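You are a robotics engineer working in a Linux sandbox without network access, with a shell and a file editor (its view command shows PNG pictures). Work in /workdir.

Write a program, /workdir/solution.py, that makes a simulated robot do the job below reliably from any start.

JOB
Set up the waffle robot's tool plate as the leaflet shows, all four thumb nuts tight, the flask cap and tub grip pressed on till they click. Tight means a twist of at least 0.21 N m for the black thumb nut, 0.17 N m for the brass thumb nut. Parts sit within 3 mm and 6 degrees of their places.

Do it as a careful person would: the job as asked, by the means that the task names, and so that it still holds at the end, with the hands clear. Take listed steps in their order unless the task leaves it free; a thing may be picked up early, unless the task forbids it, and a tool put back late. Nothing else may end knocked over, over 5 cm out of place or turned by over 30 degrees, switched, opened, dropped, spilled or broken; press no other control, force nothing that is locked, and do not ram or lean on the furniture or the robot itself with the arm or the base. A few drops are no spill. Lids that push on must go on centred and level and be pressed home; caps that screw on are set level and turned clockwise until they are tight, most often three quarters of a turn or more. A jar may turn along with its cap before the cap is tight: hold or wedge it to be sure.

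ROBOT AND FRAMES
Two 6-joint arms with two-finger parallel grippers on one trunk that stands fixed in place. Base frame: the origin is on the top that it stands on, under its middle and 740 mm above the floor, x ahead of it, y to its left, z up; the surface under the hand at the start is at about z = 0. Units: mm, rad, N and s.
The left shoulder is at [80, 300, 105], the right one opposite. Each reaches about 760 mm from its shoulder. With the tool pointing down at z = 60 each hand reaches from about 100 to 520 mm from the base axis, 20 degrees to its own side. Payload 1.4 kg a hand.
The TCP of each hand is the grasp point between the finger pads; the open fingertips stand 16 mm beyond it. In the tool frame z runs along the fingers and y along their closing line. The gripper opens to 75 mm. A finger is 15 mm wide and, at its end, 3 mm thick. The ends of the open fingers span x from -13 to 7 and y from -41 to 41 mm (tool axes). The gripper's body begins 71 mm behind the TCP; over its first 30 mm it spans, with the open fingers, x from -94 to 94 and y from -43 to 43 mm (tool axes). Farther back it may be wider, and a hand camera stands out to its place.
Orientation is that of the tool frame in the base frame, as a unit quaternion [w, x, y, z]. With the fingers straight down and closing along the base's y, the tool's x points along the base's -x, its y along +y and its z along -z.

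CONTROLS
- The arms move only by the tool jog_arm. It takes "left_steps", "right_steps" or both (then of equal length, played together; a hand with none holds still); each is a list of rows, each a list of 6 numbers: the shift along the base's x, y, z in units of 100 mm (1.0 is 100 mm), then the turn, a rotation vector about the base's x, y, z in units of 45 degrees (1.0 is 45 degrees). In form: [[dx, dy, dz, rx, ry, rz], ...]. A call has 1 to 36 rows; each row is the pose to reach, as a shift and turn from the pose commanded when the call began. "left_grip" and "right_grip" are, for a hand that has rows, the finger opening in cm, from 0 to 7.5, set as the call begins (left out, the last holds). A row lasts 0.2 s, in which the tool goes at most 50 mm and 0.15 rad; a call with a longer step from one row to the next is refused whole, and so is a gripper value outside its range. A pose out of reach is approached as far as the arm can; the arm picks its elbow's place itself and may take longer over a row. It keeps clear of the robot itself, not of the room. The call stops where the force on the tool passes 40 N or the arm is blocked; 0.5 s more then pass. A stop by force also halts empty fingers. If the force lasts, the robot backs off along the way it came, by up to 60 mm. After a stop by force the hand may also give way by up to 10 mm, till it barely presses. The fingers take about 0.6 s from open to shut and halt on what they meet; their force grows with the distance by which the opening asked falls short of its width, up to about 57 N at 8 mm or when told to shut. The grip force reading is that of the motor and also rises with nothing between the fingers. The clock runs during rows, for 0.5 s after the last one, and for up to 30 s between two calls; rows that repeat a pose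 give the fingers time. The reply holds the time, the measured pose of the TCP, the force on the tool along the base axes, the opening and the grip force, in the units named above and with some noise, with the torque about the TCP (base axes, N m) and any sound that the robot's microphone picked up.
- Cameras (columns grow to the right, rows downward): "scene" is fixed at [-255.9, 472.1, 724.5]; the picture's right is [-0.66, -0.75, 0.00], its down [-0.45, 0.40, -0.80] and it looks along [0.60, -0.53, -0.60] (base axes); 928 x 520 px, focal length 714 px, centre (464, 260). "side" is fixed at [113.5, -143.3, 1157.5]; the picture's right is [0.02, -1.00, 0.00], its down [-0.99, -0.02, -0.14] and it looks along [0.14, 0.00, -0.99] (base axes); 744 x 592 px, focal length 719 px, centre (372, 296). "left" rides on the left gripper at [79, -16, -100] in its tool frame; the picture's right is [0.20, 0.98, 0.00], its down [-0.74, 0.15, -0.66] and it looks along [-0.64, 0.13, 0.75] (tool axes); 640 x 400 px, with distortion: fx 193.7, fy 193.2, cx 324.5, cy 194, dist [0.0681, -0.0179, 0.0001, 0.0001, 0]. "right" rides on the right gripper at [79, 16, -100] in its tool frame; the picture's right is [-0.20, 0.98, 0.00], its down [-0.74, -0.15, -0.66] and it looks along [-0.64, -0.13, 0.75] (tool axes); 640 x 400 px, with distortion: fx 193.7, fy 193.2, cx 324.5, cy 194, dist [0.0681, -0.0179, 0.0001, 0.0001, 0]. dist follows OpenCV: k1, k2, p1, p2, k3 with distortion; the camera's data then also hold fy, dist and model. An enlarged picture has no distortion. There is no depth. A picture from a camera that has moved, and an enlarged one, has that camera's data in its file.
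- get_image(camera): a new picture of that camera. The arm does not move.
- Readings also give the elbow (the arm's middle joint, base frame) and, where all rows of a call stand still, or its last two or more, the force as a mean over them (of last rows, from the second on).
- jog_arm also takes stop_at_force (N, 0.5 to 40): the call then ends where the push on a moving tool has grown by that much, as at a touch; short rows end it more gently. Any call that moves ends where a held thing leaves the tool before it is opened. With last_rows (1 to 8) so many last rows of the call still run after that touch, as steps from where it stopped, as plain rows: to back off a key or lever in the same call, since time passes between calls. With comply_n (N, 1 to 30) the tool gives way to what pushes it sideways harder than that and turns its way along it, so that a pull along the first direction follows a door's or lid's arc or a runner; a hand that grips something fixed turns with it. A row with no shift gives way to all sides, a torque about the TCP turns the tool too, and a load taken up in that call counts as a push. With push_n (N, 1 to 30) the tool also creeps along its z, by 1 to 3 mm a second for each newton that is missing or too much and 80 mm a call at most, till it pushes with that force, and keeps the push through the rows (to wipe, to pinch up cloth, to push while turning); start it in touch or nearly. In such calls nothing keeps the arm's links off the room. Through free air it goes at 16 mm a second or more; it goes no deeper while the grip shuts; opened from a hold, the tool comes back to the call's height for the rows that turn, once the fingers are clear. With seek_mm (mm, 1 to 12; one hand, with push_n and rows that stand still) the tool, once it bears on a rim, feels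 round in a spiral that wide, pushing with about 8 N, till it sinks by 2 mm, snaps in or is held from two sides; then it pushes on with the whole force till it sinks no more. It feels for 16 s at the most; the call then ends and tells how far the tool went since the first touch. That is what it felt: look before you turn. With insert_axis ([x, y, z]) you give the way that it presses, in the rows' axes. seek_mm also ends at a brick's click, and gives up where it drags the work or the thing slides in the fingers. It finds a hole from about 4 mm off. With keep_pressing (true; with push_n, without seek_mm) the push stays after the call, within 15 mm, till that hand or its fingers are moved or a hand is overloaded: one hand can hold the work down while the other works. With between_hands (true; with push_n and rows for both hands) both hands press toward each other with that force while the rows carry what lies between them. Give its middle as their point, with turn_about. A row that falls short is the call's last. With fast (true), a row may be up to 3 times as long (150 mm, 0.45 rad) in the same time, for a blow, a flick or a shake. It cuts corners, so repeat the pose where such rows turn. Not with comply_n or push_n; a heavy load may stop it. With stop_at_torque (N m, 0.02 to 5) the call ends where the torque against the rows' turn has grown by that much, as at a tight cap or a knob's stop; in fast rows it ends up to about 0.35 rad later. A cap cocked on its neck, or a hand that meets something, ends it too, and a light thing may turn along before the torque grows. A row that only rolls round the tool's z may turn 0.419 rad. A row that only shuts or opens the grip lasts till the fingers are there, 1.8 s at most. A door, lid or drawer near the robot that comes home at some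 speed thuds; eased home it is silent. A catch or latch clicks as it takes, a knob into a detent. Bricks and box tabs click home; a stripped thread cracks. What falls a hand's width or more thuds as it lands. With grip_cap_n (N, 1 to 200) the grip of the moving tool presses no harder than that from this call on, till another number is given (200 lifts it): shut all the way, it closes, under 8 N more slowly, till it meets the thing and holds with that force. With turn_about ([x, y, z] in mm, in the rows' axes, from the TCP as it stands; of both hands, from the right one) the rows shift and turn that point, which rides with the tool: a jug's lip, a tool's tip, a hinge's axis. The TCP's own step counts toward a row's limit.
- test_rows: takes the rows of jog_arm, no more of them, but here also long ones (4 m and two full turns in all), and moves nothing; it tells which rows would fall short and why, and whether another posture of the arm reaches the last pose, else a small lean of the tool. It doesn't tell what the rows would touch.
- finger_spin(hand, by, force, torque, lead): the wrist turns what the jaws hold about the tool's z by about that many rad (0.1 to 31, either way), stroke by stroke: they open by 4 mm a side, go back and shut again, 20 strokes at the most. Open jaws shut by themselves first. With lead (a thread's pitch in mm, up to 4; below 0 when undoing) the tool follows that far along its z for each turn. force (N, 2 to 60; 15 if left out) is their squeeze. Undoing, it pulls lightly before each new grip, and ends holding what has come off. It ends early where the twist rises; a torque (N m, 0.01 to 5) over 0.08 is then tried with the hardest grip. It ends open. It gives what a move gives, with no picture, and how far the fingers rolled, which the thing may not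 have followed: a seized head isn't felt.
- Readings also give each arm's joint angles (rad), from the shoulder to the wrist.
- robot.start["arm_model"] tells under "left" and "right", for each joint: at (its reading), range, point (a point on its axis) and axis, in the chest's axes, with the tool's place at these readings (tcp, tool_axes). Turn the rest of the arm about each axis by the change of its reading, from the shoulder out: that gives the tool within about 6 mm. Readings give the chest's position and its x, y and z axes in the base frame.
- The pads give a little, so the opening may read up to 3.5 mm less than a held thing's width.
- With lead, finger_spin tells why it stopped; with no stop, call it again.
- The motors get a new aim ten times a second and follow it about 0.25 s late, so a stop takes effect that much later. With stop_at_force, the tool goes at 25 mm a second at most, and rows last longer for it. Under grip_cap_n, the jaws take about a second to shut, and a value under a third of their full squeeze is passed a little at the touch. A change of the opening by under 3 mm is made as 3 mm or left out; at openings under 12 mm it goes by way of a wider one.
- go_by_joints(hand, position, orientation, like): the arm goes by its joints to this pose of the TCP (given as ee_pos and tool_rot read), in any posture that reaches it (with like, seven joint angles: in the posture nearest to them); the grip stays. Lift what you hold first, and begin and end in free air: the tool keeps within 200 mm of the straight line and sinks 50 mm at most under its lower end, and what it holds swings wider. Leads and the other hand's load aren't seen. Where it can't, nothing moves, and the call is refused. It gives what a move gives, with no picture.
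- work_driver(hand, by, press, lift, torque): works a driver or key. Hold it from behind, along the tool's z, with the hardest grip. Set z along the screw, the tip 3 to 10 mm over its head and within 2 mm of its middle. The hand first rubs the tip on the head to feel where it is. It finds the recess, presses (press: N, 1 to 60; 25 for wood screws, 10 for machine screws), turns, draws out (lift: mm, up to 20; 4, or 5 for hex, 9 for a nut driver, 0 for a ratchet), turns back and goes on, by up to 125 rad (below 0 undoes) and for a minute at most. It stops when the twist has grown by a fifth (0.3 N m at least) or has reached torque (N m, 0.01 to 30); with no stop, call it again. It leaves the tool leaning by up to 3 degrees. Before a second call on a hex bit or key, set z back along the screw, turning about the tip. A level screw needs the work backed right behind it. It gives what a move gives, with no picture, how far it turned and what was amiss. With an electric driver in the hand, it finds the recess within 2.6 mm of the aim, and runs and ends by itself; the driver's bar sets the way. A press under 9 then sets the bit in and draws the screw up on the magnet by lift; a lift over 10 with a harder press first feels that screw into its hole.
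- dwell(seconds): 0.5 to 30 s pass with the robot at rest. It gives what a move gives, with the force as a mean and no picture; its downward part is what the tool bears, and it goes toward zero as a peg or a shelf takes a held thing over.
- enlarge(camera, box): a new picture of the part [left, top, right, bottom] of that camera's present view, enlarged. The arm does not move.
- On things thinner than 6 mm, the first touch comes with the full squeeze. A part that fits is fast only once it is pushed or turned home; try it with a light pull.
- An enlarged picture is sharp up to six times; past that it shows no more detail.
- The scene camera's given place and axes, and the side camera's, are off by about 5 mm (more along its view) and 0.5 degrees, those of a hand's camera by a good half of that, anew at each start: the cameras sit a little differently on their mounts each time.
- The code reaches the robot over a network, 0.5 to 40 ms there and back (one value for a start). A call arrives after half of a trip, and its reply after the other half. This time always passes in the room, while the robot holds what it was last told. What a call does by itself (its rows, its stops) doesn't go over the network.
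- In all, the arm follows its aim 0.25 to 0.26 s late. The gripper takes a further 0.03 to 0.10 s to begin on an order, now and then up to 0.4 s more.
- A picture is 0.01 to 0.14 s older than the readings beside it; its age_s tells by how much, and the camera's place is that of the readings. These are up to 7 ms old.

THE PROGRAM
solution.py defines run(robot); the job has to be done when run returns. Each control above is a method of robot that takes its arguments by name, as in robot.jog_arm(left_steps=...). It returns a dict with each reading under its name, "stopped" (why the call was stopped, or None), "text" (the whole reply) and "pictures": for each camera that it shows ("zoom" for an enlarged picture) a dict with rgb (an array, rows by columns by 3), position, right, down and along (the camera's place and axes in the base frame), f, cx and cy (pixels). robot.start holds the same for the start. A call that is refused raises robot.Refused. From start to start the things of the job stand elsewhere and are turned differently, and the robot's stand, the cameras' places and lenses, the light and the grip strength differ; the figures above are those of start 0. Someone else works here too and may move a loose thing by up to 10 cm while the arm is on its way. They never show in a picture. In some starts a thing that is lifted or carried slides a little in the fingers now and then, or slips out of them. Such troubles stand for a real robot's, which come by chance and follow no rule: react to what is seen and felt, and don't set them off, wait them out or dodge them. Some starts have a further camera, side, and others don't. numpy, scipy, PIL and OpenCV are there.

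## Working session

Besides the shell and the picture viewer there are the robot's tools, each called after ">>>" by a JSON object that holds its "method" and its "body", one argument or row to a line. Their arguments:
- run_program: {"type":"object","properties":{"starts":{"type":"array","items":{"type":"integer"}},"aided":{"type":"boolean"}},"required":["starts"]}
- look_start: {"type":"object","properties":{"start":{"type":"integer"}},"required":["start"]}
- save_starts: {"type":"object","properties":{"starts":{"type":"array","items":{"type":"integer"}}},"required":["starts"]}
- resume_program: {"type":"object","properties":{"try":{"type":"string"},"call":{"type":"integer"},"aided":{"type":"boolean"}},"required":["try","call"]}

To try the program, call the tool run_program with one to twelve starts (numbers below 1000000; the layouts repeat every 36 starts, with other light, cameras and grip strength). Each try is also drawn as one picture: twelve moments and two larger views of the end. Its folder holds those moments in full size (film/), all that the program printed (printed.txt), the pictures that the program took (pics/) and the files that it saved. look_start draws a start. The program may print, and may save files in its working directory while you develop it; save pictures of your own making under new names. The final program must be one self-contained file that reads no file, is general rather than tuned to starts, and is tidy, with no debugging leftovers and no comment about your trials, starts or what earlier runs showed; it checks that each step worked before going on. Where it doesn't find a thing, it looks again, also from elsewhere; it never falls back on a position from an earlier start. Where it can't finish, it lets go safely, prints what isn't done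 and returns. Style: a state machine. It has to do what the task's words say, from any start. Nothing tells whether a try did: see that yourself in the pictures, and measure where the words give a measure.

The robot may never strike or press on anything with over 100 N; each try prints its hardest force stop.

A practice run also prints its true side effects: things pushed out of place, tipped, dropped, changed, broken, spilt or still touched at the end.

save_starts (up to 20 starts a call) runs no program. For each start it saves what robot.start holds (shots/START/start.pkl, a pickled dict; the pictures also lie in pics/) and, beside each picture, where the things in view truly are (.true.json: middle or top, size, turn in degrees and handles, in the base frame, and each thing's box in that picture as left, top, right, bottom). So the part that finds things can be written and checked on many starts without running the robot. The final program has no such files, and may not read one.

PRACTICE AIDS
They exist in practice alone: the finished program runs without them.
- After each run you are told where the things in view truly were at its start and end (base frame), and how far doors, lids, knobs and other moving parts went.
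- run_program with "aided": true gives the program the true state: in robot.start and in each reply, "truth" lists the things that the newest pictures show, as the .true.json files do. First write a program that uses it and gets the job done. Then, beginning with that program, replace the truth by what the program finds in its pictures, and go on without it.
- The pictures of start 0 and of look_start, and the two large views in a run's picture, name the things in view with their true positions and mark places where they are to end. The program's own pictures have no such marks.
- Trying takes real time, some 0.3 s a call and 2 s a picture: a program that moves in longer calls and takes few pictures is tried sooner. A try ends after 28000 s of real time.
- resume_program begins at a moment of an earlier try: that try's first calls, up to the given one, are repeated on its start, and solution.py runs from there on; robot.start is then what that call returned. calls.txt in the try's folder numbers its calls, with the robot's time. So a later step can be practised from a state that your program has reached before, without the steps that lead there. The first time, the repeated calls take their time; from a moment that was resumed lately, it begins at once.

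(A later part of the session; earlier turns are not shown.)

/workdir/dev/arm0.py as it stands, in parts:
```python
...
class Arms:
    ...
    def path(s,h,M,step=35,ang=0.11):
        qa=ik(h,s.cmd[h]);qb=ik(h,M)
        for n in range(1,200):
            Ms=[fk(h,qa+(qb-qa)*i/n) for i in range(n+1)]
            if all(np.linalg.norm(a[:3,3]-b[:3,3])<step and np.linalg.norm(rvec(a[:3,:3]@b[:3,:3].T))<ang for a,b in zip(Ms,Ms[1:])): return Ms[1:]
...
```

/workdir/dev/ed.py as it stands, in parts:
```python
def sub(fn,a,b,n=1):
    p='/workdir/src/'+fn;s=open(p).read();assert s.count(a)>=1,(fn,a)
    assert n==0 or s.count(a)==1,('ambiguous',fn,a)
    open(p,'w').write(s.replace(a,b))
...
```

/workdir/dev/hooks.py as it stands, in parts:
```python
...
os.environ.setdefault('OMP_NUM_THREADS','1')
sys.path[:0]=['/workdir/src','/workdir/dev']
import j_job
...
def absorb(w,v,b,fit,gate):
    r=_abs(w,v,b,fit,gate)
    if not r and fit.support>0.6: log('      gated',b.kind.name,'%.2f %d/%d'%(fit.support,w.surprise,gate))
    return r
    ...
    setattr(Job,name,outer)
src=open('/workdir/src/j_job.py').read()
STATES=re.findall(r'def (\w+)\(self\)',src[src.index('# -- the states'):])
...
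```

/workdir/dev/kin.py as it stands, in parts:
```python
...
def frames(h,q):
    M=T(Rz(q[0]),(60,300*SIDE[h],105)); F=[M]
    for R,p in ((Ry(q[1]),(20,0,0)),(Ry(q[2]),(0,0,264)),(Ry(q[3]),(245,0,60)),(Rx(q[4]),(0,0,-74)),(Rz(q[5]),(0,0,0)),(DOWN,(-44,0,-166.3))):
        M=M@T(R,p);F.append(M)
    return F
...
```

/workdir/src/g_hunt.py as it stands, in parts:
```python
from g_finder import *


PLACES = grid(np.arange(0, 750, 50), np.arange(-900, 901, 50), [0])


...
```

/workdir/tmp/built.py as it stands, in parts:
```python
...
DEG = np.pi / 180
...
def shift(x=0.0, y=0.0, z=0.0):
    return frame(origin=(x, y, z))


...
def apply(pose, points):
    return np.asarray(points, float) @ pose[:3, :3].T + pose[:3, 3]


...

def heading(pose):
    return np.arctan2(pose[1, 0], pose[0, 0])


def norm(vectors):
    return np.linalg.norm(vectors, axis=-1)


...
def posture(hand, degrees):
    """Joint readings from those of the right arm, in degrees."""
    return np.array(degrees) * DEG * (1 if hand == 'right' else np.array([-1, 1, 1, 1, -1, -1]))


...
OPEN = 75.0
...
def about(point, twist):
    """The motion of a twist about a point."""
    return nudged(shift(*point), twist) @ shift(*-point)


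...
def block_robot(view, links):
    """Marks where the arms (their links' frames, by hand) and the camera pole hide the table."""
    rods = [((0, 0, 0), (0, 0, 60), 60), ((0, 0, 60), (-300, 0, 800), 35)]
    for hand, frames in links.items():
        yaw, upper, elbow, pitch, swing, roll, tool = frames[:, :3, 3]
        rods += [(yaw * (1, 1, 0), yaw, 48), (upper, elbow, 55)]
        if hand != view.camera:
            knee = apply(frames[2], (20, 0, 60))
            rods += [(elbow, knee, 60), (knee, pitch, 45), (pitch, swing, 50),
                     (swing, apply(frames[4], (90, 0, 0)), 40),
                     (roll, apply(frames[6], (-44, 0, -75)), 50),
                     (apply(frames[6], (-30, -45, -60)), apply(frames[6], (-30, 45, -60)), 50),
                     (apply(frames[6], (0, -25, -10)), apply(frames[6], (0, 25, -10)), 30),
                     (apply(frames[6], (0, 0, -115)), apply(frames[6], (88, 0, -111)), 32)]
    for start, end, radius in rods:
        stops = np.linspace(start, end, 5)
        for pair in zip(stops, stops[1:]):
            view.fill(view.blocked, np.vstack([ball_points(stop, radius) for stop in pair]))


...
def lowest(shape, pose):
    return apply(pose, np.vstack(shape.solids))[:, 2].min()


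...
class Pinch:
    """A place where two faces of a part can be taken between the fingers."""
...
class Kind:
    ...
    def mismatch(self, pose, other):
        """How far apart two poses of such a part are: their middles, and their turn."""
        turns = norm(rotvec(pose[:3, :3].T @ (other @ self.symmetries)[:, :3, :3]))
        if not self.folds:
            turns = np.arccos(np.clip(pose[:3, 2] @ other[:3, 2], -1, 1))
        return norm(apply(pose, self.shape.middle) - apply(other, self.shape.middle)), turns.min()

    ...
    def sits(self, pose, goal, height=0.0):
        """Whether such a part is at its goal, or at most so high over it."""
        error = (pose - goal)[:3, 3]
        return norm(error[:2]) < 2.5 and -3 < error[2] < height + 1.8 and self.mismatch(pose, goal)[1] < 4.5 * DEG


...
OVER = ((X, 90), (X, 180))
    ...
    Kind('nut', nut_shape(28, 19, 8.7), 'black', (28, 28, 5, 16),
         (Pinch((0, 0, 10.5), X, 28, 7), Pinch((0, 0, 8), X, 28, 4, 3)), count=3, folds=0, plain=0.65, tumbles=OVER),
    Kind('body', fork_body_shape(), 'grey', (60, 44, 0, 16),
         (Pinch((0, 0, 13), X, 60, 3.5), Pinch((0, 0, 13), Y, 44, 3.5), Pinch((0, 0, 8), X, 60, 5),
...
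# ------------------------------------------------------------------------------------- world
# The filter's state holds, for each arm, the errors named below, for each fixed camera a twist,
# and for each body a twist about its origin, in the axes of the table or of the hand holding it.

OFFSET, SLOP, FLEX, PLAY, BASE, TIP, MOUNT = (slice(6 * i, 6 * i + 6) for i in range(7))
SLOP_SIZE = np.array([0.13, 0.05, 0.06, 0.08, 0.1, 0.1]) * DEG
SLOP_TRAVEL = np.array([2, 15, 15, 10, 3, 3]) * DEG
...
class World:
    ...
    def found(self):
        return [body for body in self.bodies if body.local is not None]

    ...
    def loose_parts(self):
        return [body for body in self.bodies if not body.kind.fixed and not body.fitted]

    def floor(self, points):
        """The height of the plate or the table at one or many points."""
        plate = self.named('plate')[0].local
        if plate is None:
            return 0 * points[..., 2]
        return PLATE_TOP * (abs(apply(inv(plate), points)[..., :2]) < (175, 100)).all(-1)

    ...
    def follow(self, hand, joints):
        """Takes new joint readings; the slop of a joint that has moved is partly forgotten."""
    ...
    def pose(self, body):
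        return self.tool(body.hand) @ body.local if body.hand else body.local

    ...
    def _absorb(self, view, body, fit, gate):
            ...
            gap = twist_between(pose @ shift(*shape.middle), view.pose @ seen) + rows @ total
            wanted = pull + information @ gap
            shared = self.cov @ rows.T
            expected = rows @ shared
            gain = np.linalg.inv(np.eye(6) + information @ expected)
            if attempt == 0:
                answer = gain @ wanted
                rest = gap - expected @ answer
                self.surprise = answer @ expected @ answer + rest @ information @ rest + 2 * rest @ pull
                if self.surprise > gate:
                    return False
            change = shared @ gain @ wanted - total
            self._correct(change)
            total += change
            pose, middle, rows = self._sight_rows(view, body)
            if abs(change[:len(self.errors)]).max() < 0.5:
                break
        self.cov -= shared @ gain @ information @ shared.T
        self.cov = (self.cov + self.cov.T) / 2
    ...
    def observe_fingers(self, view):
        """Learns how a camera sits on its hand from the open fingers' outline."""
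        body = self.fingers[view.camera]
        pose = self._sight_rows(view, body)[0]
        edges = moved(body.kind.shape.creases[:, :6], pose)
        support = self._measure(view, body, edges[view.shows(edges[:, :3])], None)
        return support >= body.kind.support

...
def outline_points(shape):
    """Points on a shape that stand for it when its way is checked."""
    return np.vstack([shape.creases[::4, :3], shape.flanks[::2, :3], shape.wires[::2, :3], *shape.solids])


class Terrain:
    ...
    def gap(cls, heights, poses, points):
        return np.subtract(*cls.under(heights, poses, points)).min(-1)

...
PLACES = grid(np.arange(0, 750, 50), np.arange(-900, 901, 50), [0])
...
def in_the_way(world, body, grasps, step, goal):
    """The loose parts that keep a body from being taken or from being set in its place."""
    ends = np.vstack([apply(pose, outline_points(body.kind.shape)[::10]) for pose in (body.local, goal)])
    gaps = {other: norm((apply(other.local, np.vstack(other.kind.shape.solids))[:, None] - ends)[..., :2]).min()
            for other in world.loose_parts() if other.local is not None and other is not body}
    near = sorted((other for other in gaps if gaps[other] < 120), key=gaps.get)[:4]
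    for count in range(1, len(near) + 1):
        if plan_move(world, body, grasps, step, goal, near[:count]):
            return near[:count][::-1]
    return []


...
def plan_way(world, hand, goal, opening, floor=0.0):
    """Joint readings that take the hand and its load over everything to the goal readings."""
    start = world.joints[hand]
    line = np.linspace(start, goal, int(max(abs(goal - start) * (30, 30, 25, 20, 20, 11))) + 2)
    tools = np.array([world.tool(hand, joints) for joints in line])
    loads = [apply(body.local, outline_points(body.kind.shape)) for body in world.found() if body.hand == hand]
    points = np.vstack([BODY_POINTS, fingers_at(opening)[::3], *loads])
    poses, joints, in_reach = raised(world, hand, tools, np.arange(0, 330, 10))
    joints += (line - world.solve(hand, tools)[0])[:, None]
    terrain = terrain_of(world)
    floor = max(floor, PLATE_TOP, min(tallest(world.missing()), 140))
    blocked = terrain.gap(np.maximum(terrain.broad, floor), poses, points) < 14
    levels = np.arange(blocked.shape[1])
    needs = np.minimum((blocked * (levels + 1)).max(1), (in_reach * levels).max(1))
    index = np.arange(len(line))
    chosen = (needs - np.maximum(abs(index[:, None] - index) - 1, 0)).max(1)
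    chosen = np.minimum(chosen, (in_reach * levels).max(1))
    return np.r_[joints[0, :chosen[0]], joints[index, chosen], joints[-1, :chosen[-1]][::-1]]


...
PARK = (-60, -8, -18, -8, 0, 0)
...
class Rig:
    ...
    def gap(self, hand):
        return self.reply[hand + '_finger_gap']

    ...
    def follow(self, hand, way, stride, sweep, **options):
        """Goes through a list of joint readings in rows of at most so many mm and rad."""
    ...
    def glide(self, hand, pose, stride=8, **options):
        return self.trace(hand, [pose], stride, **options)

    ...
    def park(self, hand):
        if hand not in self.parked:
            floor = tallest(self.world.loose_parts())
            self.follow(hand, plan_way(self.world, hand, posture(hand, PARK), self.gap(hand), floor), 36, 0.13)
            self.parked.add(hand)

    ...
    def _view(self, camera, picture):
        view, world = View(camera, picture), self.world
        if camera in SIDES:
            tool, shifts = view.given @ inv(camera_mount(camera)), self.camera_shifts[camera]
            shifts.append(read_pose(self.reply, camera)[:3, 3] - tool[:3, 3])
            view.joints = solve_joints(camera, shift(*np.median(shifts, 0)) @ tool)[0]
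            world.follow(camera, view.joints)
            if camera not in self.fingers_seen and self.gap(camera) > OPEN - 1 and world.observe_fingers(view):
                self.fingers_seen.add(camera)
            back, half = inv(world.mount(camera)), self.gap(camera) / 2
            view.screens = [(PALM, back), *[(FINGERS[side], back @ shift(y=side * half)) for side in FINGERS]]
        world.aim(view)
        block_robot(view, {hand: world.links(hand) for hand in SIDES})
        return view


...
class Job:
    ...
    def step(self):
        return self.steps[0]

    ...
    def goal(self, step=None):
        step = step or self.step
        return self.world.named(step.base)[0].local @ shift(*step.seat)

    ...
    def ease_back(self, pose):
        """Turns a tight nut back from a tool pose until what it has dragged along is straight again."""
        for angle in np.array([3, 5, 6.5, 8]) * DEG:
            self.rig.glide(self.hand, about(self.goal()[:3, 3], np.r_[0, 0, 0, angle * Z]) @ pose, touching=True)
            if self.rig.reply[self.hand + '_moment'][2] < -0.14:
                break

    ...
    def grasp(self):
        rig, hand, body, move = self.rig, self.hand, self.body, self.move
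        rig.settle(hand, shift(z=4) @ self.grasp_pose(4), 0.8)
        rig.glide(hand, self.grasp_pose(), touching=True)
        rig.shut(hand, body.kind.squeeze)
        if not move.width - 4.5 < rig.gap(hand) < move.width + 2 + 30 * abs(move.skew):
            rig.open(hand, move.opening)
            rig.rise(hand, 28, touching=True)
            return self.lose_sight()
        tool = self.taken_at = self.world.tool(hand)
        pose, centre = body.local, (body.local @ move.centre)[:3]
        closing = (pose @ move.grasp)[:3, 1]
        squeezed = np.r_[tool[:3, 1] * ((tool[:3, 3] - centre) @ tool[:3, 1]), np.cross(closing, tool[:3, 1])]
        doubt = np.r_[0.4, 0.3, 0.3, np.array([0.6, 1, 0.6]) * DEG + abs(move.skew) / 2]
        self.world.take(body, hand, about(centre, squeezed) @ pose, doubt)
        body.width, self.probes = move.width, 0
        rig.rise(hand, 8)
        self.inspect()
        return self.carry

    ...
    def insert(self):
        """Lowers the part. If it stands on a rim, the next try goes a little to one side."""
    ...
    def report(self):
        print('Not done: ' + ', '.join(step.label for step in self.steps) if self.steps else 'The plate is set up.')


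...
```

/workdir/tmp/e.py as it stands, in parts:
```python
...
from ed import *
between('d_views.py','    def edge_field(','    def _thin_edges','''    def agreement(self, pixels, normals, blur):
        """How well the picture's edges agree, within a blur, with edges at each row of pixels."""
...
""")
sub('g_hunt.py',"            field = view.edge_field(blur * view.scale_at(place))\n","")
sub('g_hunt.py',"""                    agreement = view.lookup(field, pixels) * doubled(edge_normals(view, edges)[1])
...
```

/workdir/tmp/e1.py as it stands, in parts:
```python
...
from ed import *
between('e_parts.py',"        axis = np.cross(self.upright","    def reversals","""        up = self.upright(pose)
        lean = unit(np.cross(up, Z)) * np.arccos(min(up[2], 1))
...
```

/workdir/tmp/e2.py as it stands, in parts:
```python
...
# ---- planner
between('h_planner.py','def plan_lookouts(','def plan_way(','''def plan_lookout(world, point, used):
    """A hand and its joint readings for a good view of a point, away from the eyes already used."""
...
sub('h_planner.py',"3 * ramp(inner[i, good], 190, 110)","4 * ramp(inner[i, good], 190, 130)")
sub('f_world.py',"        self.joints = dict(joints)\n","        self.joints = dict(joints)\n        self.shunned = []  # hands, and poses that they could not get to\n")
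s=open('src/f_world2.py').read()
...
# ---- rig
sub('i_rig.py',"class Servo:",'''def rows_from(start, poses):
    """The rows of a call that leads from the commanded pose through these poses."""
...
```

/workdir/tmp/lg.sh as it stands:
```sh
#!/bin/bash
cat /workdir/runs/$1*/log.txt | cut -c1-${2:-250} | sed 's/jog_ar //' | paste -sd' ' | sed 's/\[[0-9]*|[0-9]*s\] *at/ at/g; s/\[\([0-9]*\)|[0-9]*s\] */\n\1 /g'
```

```bash
cd /workdir; cat > tmp/e60.py <<'E'
import sys;sys.path.insert(0,'/workdir/dev')
from ed import *
sub('a_geometry.py','''def heading(pose):
    return np.arctan2(pose[1, 0], pose[0, 0])


''','')
sub('e_parts.py','''        return norm(error[:2]) < 2.5 and -3 < error[2] < height + 1.8 and self.mismatch(pose, goal)[1] < 4.5 * DEG
''','''        aligned = self.mismatch(pose, goal)[1] < 4.5 * DEG
        return aligned and norm(error[:2]) < 2.5 and -3 < error[2] < height + 1.8
''')
sub('e_parts.py','''Pinch((0, 0, 8), X, 28, 4, 3)), count=3, folds=0, plain=0.65, tumbles=OVER),''','''Pinch((0, 0, 8), X, 28, 4, 3)),
         count=3, folds=0, plain=0.65, tumbles=OVER),''')
sub('h_planner.py','''    gaps = {other: norm((apply(other.local, np.vstack(other.kind.shape.solids))[:, None] - ends)[..., :2]).min()
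            for other in world.loose_parts() if other.local is not None and other is not body}
''','''    corners = {other: apply(other.local, np.vstack(other.kind.shape.solids))
               for other in world.loose_parts() if other.local is not None and other is not body}
    gaps = {other: norm((points[:, None] - ends)[..., :2]).min() for other, points in corners.items()}
''')
sub('h_planner.py','''    loads = [apply(body.local, outline_points(body.kind.shape)) for body in world.found() if body.hand == hand]
''','''    loads = [apply(body.local, outline_points(body.kind.shape))
             for body in world.found() if body.hand == hand]
''')
sub('i_rig.py','''            self.follow(hand, plan_way(self.world, hand, posture(hand, PARK), self.gap(hand), floor), 36, 0.13)
''','''            way = plan_way(self.world, hand, posture(hand, PARK), self.gap(hand), floor)
            self.follow(hand, way, 36, 0.13)
''')
sub('i_rig.py','''            if camera not in self.fingers_seen and self.gap(camera) > OPEN - 1 and world.observe_fingers(view):
''','''            wide_open = self.gap(camera) > OPEN - 1
            if camera not in self.fingers_seen and wide_open and world.observe_fingers(view):
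''')
sub('j_job.py','''            self.rig.glide(self.hand, about(self.goal()[:3, 3], np.r_[0, 0, 0, angle * Z]) @ pose, touching=True)
''','''            back = about(self.goal()[:3, 3], np.r_[0, 0, 0, angle * Z])
            self.rig.glide(self.hand, back @ pose, touching=True)
''')
sub('j_job.py','''        tool = self.taken_at
        tool = shift(z=max(self.world.floor(tool[:3, 3]) - lowest(body.kind.shape, tool @ body.local), 0)) @ tool
''','''        sunk = self.world.floor(self.taken_at[:3, 3]) - lowest(body.kind.shape, self.taken_at @ body.local)
        tool = shift(z=max(sunk, 0)) @ self.taken_at
''')
sub('j_job.py','''        print('Not done: ' + ', '.join(step.label for step in self.steps) if self.steps else 'The plate is set up.')
''','''        undone = ', '.join(step.label for step in self.steps)
        print(f'Not done: {undone}.' if undone else 'The plate is set up.')
''')
sub('f_world.py','''                self.surprise = answer @ expected @ answer + rest @ information @ rest + 2 * rest @ pull
                if self.surprise > gate:
''','''                surprise = answer @ expected @ answer + rest @ information @ rest + 2 * rest @ pull
                if surprise > gate:
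''')
sub('f_world.py','''# The filter's state holds, for each arm, the errors named below, for each fixed camera a twist,
# and for each body a twist about its origin, in the axes of the table or of the hand holding it.

OFFSET, SLOP, FLEX, PLAY, BASE, TIP, MOUNT = (slice(6 * i, 6 * i + 6) for i in range(7))
''','''# The filter's state holds, for each arm, its joints' offset, slop, flex and play under load and a
# twist each for its base, its fingertips and its camera's mount; for each fixed camera a twist;
# and for each body a twist about its origin, in the axes of the table or of the hand holding it.

OFFSET, SLOP, BASE, TIP, MOUNT = (slice(6 * i, 6 * i + 6) for i in (0, 1, 4, 5, 6))
''')
sub('d_views.py','''        yaw, upper, elbow, pitch, swing, roll, tool = frames[:, :3, 3]''','''        yaw, upper, elbow, pitch, swing, roll = frames[:6, :3, 3]''')
sub('g_hunt.py','''from g_finder import *


PLACES''','''from g_finder import *

# -------------------------------------------------------------------------------------- hunt

PLACES''')
E
python3 tmp/e60.py && sed -i "s/'%.2f %d\/%d'%(fit.support,w.surprise,gate)/'%.2f %d'%(fit.support,gate)/" dev/hooks.py && grep -n gated dev/hooks.py; python3 dev/build.py; python3 tmp/unused.py; awk 'length>110' tmp/built.py; cat src/g_finder.py src/b_kinematics.py
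```

```text
49:    if not r and fit.support>0.6: log('      gated',b.kind.name,'%.2f %d'%(fit.support,gate))
/workdir/tmp/built.py 2963 lines
unused: []
dups []
from f_world2 import *

# ------------------------------------------------------------------------------------ finder

CELL = 2.0
AREA_X, AREA_Y = np.arange(-20, 740, CELL), np.arange(-900, 900, CELL)
AREA = grid(AREA_X, AREA_Y, [0]).reshape(len(AREA_X), len(AREA_Y), 3).astype(np.float32)


def ramp(values, low, high):
    return np.clip((values - low) / (high - low), 0, 1)


def colour_maps(view):
    """How much each pixel has each of the parts' colours, judged against the table's brown."""
    small = cv2.resize(view.smooth(1.2), None, fx=0.5, fy=0.5, interpolation=cv2.INTER_AREA)
    logs = np.log(small / np.float32(SHADES) + 4)
    tones = np.dstack([logs[..., 1], logs[..., 0] - logs[..., 1], logs[..., 1] - logs[..., 2]])
    spots = AREA[20:300:4, ::4].reshape(-1, 3)
    samples = view.lookup(tones, view.project(spots[view.shows(spots)])[0])
    brown = samples[(samples[:, 0] > 3.7) & (abs(samples[:, 1:] - 0.35) < 0.27).all(1)]
    if len(brown) < 30:
        return None
    light, warm, yellow = np.moveaxis(tones - np.median(brown, 0), -1, 0)
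    red = ramp(warm, 0.15, 0.4) * ramp(warm - yellow, 0.3, 0.6)
    blue = ramp(yellow + warm, -0.75, -1.0) * ramp(light, -1.6, -1.3)
    neutral = ramp(warm + yellow, -0.2, -0.38) * (1 - blue) * ramp(yellow, 0.05, -0.05)
    dark = ramp(light, -0.6, -1.0) * (1 - blue) * ramp(yellow, 0.8, 0.5)
    black = np.maximum(dark, neutral * ramp(light, 0.0, -0.3))
    return {'red': red, 'blue': blue, 'black': black * (1 - red), 'corded': np.maximum(black, red),
            'grey': np.maximum(neutral, dark) * (1 - red), 'white': neutral * ramp(light, -0.5, -0.2),
            'brown': ramp(abs(warm) + abs(yellow), 0.4, 0.25) * ramp(light, -1.2, -0.9),
            'green': ramp(warm, -0.4, -0.7) * ramp(yellow, -0.2, 0.0),
            'yellow': ramp(yellow, 0.25, 0.6) * ramp(warm, -0.5, -0.3) * ramp(warm, 0.6, 0.4)}


def explained(world, view):
    """Where the picture shows the robot or a body that is already known."""
    mask = view.blocked.copy()
    things = [(shape, view.pose @ place) for shape, place in view.screens]
    things += [(body.kind.shape, world.pose(body)) for body in world.found()]
    for shape, pose in things:
        for corners in shape.solids[1 if shape is KINDS['plate'].shape else 0:]:
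            view.fill(mask, apply(pose, corners))
    return cv2.dilate(mask, np.ones((5, 5), np.uint8))


def table_map(view, image, height):
    """An image as it lies on the level plane at a height; 0.5 where it tells nothing."""
    axes = view.pose[:3, :3].T
    ratio = image.shape[1] / view.size[0]
    lens = np.array([[view.focal, 0, view.centre[0]], [0, view.focal, view.centre[1]], [0, 0, 1]])
    plane = np.c_[CELL * Y, CELL * X, np.array([AREA_X[0], AREA_Y[0], height]) - view.eye]
    homography = np.diag([ratio, ratio, 1]) @ lens @ axes @ plane
    flat = cv2.warpPerspective(image, homography, AREA.shape[1::-1], borderValue=0.5,
                               flags=cv2.INTER_LINEAR | cv2.WARP_INVERSE_MAP)
    depth = homography[2] @ np.array([0, 0, 1]) + np.add.outer(
        homography[2, 1] * np.arange(len(AREA_X)), homography[2, 0] * np.arange(len(AREA_Y)))
    return np.where(depth > 20, flat, np.float32(0.5))


def spot(view, paint, kind, rest):
    """Poses at which a patch of the kind's colour has the outline of its core, with scores."""
    width, length, bottom, top = kind.core
    middle = apply(rest, (0, 0, (bottom + top) / 2))
    width, length, height = abs(rest[:3, :3]) @ (width, length, top - bottom)
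    patch = np.minimum(*(table_map(view, paint, middle[2] + side * (height / 2 - 1))
                         for side in (1, -1)))
    is_round = not kind.folds and abs(rest[2, 2]) > 0.9
    corner = width / 2 - 2.5 if is_round else 2.0
    spacing = (width + length) / 12
    inner = rounded_outline(width - 5, length - 5, corner, spacing)[0]
    outer = rounded_outline(width + 8, length + 8, corner + 6.5, spacing)[0]
    probes = np.r_[inner, inner[::2] / 2, outer]
    inside = len(probes) - len(outer)
    weights = np.r_[np.full(inside, 0.5 / inside), np.full(len(outer), -0.5 / len(outer))]
    window = max(1, int(min(width, length) / CELL * 0.6))
    margin = int(np.hypot(width, length) / 2 / CELL) + 5
    stride = 3 if width > 200 else 1
    dense = cv2.blur(patch, (window, window)) > 0.68
    dense &= cv2.blur(patch, (2 * margin, 2 * margin)) < 0.93
    cells = np.argwhere(dense[::stride, ::stride]) * stride
    if not len(cells):
        return []
    patch = np.pad(patch, margin, constant_values=0.5)
    index = (cells + margin) @ (patch.shape[1], 1)
    quarters = 2 if abs(width - length) > 3 else 1
    yaws = [0.0] if is_round else np.pi / 2 * quarters * midpoints(int(quarters * margin / 1.6))
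    scores = np.array([patch.ravel()[index[:, None] + (apply(turn(Z, yaw), probes)[:, :2] / CELL)
                       .round().astype(int) @ (patch.shape[1], 1)] @ weights + 0.5 for yaw in yaws])
    best, found = scores.max(0), []
    while len(found) < 4 + kind.count and best.max() > 0.7:
        i = best.argmax()
        place = shift(*AREA[tuple(cells[i])]) @ turn(Z, yaws[scores[:, i].argmax()])
        alike = 4 if not kind.folds else kind.folds if abs(rest[2, 2]) > 0.9 else 1
        for quarter in range(0, max(4 // alike, 1), quarters):
            found_pose = place @ turn(Z, quarter * np.pi / 2) @ shift(-middle[0], -middle[1]) @ rest
            yield best[i], found_pose
        found.append(i)
        best[norm(cells - cells[i]) * CELL < min(max(width, length) / 2, 40)] = 0


@dataclass
class Sighting:
    kind: Kind
    seen: np.ndarray  # its pose in the camera's frame
    support: float
    patch: float
    shown: float  # the share of its edges that lie in the open
    evidence: float

    @property
    def merit(self):
        return self.support + self.patch + 0.3 * self.shown + 2 * (0.25 - self.kind.support)


def try_pose(world, view, kind, pose, deviations, patch=0.85):
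    """Fits a kind of part near a pose."""
    others = [(body.kind.shape, world.pose(body)) for body in world.found()]
    cov = kind.doubt(pose, deviations) + world.table_doubt(view, pose[:3, 3])
    for _ in range(2):
        edges = visible_edges(view, kind.shape, pose, others)
        if len(edges) < 20:
            return None
        middle = apply(pose, kind.shape.middle)
        fit = refine(view, edges, middle, cov, search(view, edges, middle, cov), (2.0, 1.4, 1.0))
        pose, cov = fit.motion @ pose, cov / 25
        if fit.support < kind.support - 0.1:
            return None
    shown = len(edges) / len(kind.shape.edges(apply(inv(pose), view.eye))[0])
    return Sighting(kind, inv(view.pose) @ pose, fit.support, patch, shown,
                    kind.evidence(len(edges), fit.support))


def right_way_round(world, view, body):
    """A part's pose, turned end for end if a picture shows its marks better that way."""
    kind, pose = body.kind, body.local
    poses = [each for each in (pose, *kind.reversals(pose))
             if abs(lowest(kind.shape, each) - lowest(kind.shape, pose)) < 2.5]
    body.local = None
    fits = [try_pose(world, view, kind, each, spread(0.7, 0.3, 0.3, 1)) for each in poses]
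    body.local = pose
    supports = np.array([fit.support if fit else 0.0 for fit in fits])
    supports -= [0.1 * (not body.fell and not kind.same_side_up(each, pose)) for each in poses]
    best = supports.argmax()
    better = (supports[best] > supports[0] + 0.03 > 0.03 and fits[best].shown > 0.92 * fits[0].shown
              and fits[best].evidence > fits[0].evidence)
    return poses[best] if better else pose


def on_table(view, brown, kind, pose):
    """Whether the table's brown, or what is known to stand on it, surrounds a part."""
    width, length = kind.core[:2]
    ring = apply(pose, kind.shape.middle * (1, 1, 0)) * (1, 1, 0) + rounded_outline(
        *[np.hypot(width, length) + 30] * 2, np.hypot(width, length) / 2 + 15, 8)[0]
    pixels = view.project(ring)[0]
    return np.where(view.within(pixels), view.lookup(brown, pixels), 0.5).mean() > 0.5


def sightings(world, view, kinds):
    """What a picture shows of these kinds of part, the most convincing first."""
    colours = colour_maps(view)
    if colours is None:
        return []
    known = cv2.resize(explained(world, view), colours['red'].shape[::-1],
                       interpolation=cv2.INTER_NEAREST)
    brown = np.where(known, 0.6, colours['brown'])
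    for plate in world.named('plate'):
        if plate.local is not None:
            top = np.zeros_like(view.blocked)
            view.fill(top, apply(plate.local, plate.kind.shape.solids[0]))
            brown = np.maximum(brown, cv2.resize(top, brown.shape[::-1]))
    found = []
    for kind in kinds:
        paint = np.where(known, 0.5, colours[kind.colour]).astype(np.float32)
        size = spread(12, 0.3, 0.1, 3) if kind.name == 'plate' else spread(2, 0.3, 0.3, 5)
        found += [try_pose(world, view, kind, pose, size, patch) for rest in kind.rests[:len(kind.tips)]
                  for patch, pose in spot(view, paint, kind, rest) if on_table(view, brown, kind, pose)]
    return sorted(filter(None, found), key=lambda sighting: -sighting.merit)


def overlapping(world, kind, pose):
    """The known bodies whose room a part at this pose would take up."""
    width, length, bottom, top = kind.core
    across = np.linspace(-0.4, 0.4, 5)
    points = apply(pose, grid(across * width, across * length, [(bottom + top) / 2]))
    points[:, 2] = lowest(kind.shape, pose) + 3
    backs = {body: inv(world.pose(body)) for body in world.found()}
    return [body for body, back in backs.items() if body.kind.shape.hides(
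        apply(back, points), apply(back, pose[:3, 3] + 5000 * Z), 0).mean() > 0.18]


def enter(world, view, sighting):
    """Adds a sighted part to the world if the filter can square it with the picture."""
    kind, pose = sighting.kind, view.pose @ sighting.seen
    body = next(body for body in world.missing() if body.kind is kind)
    height = 0.1 if kind.core else 4
    world.put(body, world.settled(kind, pose), spread(30, height, height / 2, 5))
    body.merit, body.sure = sighting.merit, False
    if world.measure(view, body, pose @ inv(body.local)) < kind.support:
        body.local = None
    return body


def find_plate_and_leaflet(world, view):
    (plate,), (leaflet,) = world.named('plate'), world.named('leaflet')
    if plate.local is None:
        for sighting in sightings(world, view, [plate.kind]):
            if plate.local is None and sighting.support > 0.8 and sighting.shown > 0.35:
                enter(world, view, sighting).sure = True
    if plate.local is not None and leaflet.local is None:
        sighting = try_pose(world, view, leaflet.kind, plate.local @ shift(-25, 262), spread(30, 1, 0.2, 4))
        if sighting and sighting.support > 0.85 and sighting.shown > 0.28:
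            enter(world, view, sighting).sure = True


def scan(world, view, bar):
    """Refines the known bodies with a picture, adds new ones and replaces mistaken ones."""
    world.observe(view)
    for body in world.found():
        if body.misses >= 2 and not body.hand and not body.fitted:
            world.forget(body)
    judged = []
    for _ in range(3):
        count = len(world.missing())
        find_plate_and_leaflet(world, view)
        doubtful = {body: body.local for body in world.found() if not body.sure and body not in judged}
        for body in doubtful:
            body.local = None
        kinds = {body.kind: None for body in world.missing() if body.kind.name not in ('plate', 'leaflet')}
        found = sightings(world, view, kinds)
        for body, pose in doubtful.items():
            body.local = pose
        for sighting in found:
            if sighting.merit > bar and sighting.shown > 0.7:
                judged += judge(world, view, sighting, judged)
        if len(world.missing()) >= count:
            break


def judge(world, view, sighting, judged):
    """Lets a sighting bear out a body, replace doubtful ones or add one. Tells which it is now."""
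    kind = sighting.kind
    pose = world.settled(kind, view.pose @ sighting.seen)
    rivals = overlapping(world, kind, pose)
    for body in rivals:
        if body.kind is kind and body not in judged and kind.mismatch(pose, body.local)[1] < 15 * DEG:
            body.merit, body.sure = max(body.merit, sighting.merit), body.sure or sighting.shown > 0.9
            return [body]
    if any(body.sure or body in judged or body.merit > sighting.merit + 0.1 for body in rivals):
        return []
    others = [body for body in world.named(kind.name) if body.local is not None and body not in rivals]
    if len(others) == kind.count:
        weakest = min(others, key=lambda body: body.merit + 9 * (body.sure or body in judged))
        if weakest.sure or weakest in judged or weakest.merit > sighting.merit:
            return []
        rivals.append(weakest)
    for body in rivals:
        body.local = None
    body = enter(world, view, sighting)
    return [body] if body.local is not None else []
from a_geometry import *

# -------------------------------------------------------------------------------- kinematics
# The joints are counted as yaw, shoulder, elbow, pitch, swing and roll. With all at zero the
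# upper arm stands upright, the forearm points ahead and the fingers point down.

SIDES = {'left': 1, 'right': -1}
FINGERS_DOWN = np.diag([-1.0, 1.0, -1.0, 1.0])
JOINT_AXES = np.array([Z, Y, Y, Y, X, Z])
UPPER_ARM, FOREARM, WRIST, TCP = 264.0, (245.0, 0.0, 60.0), 74.0, (-44.0, 0.0, -166.3)
LINKS = np.array([(0, 0, 0), (20, 0, 0), (0, 0, UPPER_ARM), FOREARM, (0, 0, -WRIST), (0, 0, 0)])
JOINT_LOW = np.array([-2.58, -1.536, -1.536, -3.107, -1.536, -2.059])
JOINT_HIGH = np.array([2.58, 2.059, 1.483, -0.035, 1.536, 2.059])
FLANGE = shift(*TCP) @ FINGERS_DOWN


def shoulder(hand):
    return np.array([60.0, 300.0 * SIDES[hand], 105.0])


def posture(hand, degrees):
    """Joint readings from those of the right arm, in degrees."""
    return np.array(degrees) * DEG * (1 if hand == 'right' else np.array([-1, 1, 1, 1, -1, -1]))


def link_frames(hand, joints):
    """The frames of the six links and of the tool."""
    frames = [shift(*shoulder(hand))]
    for axis, link, angle in zip(JOINT_AXES, LINKS, joints):
        frames.append(frames[-1] @ frame(rot(axis * angle), link))
    return frames[1:] + [frames[-1] @ FLANGE]


def tool_pose(hand, joints):
    return link_frames(hand, joints)[-1]


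def solve_joints(hand, poses, offsets=0.0):
    """The joint readings for one or many tool poses, and how far they keep from their limits."""
    links = poses @ inv(FLANGE)
    x, y, z = np.moveaxis(links[..., :3, 3] - shoulder(hand), -1, 0)
    yaw = np.arctan2(y, x)
    cos, sin = np.cos(yaw)[..., None], np.sin(yaw)[..., None]
    ahead = cos * links[..., 0, :3] + sin * links[..., 1, :3]
    aside = cos * links[..., 1, :3] - sin * links[..., 0, :3]
    swing = np.arcsin(np.clip(-aside[..., 2], -1, 1))
    roll = np.arctan2(aside[..., 0], aside[..., 1])
    pitch = np.arctan2(ahead[..., 2], links[..., 2, 2])
    out = np.hypot(x, y) - LINKS[1, 0] + WRIST * np.sin(pitch)
    up = z + WRIST * np.cos(pitch)
    forearm = norm(FOREARM)
    cosine = (out ** 2 + up ** 2 - UPPER_ARM ** 2 - forearm ** 2) / (2 * UPPER_ARM * forearm)
    bend = np.arccos(np.clip(cosine, -1, 1))
    lean = np.arctan2(out, up) - np.arctan2(forearm * np.sin(bend),
                                            UPPER_ARM + forearm * np.cos(bend))
    elbow = bend - np.arctan2(FOREARM[0], FOREARM[2])
    joints = np.stack([yaw, lean, elbow, pitch - lean - elbow, swing, roll], -1) - offsets
    spare = np.minimum(joints - JOINT_LOW, JOINT_HIGH - joints).min(-1)
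    return joints, np.minimum(spare, (bend - 20 * DEG) / 3)


def gravity_torques(frames):
    """Roughly what the arm's own weight asks of each joint (N m)."""
    masses = ((1.2, (0, 0, 132)), (1.0, (120, 0, 50)), (0.4, (0, 0, 0)), (0.4, (0, 0, 0)),
              (0.7, (-10, 0, -70)))
    torques, weight, moment = np.zeros(6), 0.0, np.zeros(3)
    for joint in range(5, 0, -1):
        mass, centre = masses[joint - 1]
        weight += mass
        moment += mass * apply(frames[joint], centre)
        arm = moment - weight * frames[joint][:3, 3]
        axis = frames[joint][:3, :3] @ JOINT_AXES[joint]
        torques[joint] = 9.81e-3 * (axis[1] * arm[0] - axis[0] * arm[1])
    return torques


def read_pose(reply, hand):
    rotation = Rotation.from_quat(np.roll(reply[hand + '_tool_rot'], -1)).as_matrix()
    return frame(rotation, reply[hand + '_ee_pos'])


def camera_mount(hand):
    """The hand camera's frame (right, down, along) in the tool frame."""
    side = SIDES[hand]
    along = unit(np.array([-0.6428, 0.1333 * side, 0.7543]))
    down = unit(np.cross(along, (0.203 * side, 0.9792, 0)))
    return frame(np.c_[np.cross(down, along), down, along], (78.7, -16.3 * side, -99.7))
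```

```bash
cd /workdir; rm -rf tmp/src_055; cp -r src tmp/src_055; cat dev/cfg.json; cat tmp/sm.sh; df -h /workdir | tail -1; free -m | head -2
```

```text
{"keep":0}
#!/bin/bash
# short summary of a run
/workdir/tmp/lg.sh $1 ${2:-150} | grep -E "^[0-9]+ (APPROACH|SEARCH|SHOVE|CLEAR|LOSE|BACK|PUT|!!|hunt|SURVEY|AUDIT|FINISH|ABANDON|Traceback)" | sed 's/APPROACH //; s/ skew 0//; s/+14 / /; s/ tilt 0//; s/ -> final//; s/ [0-9]* poses//' | cut -c1-${2:-100}
/dev/vda        252G   20G   62G  25% /
               total        used        free      shared  buff/cache   available
Mem:            3984         397        3349          13         501        3587
```

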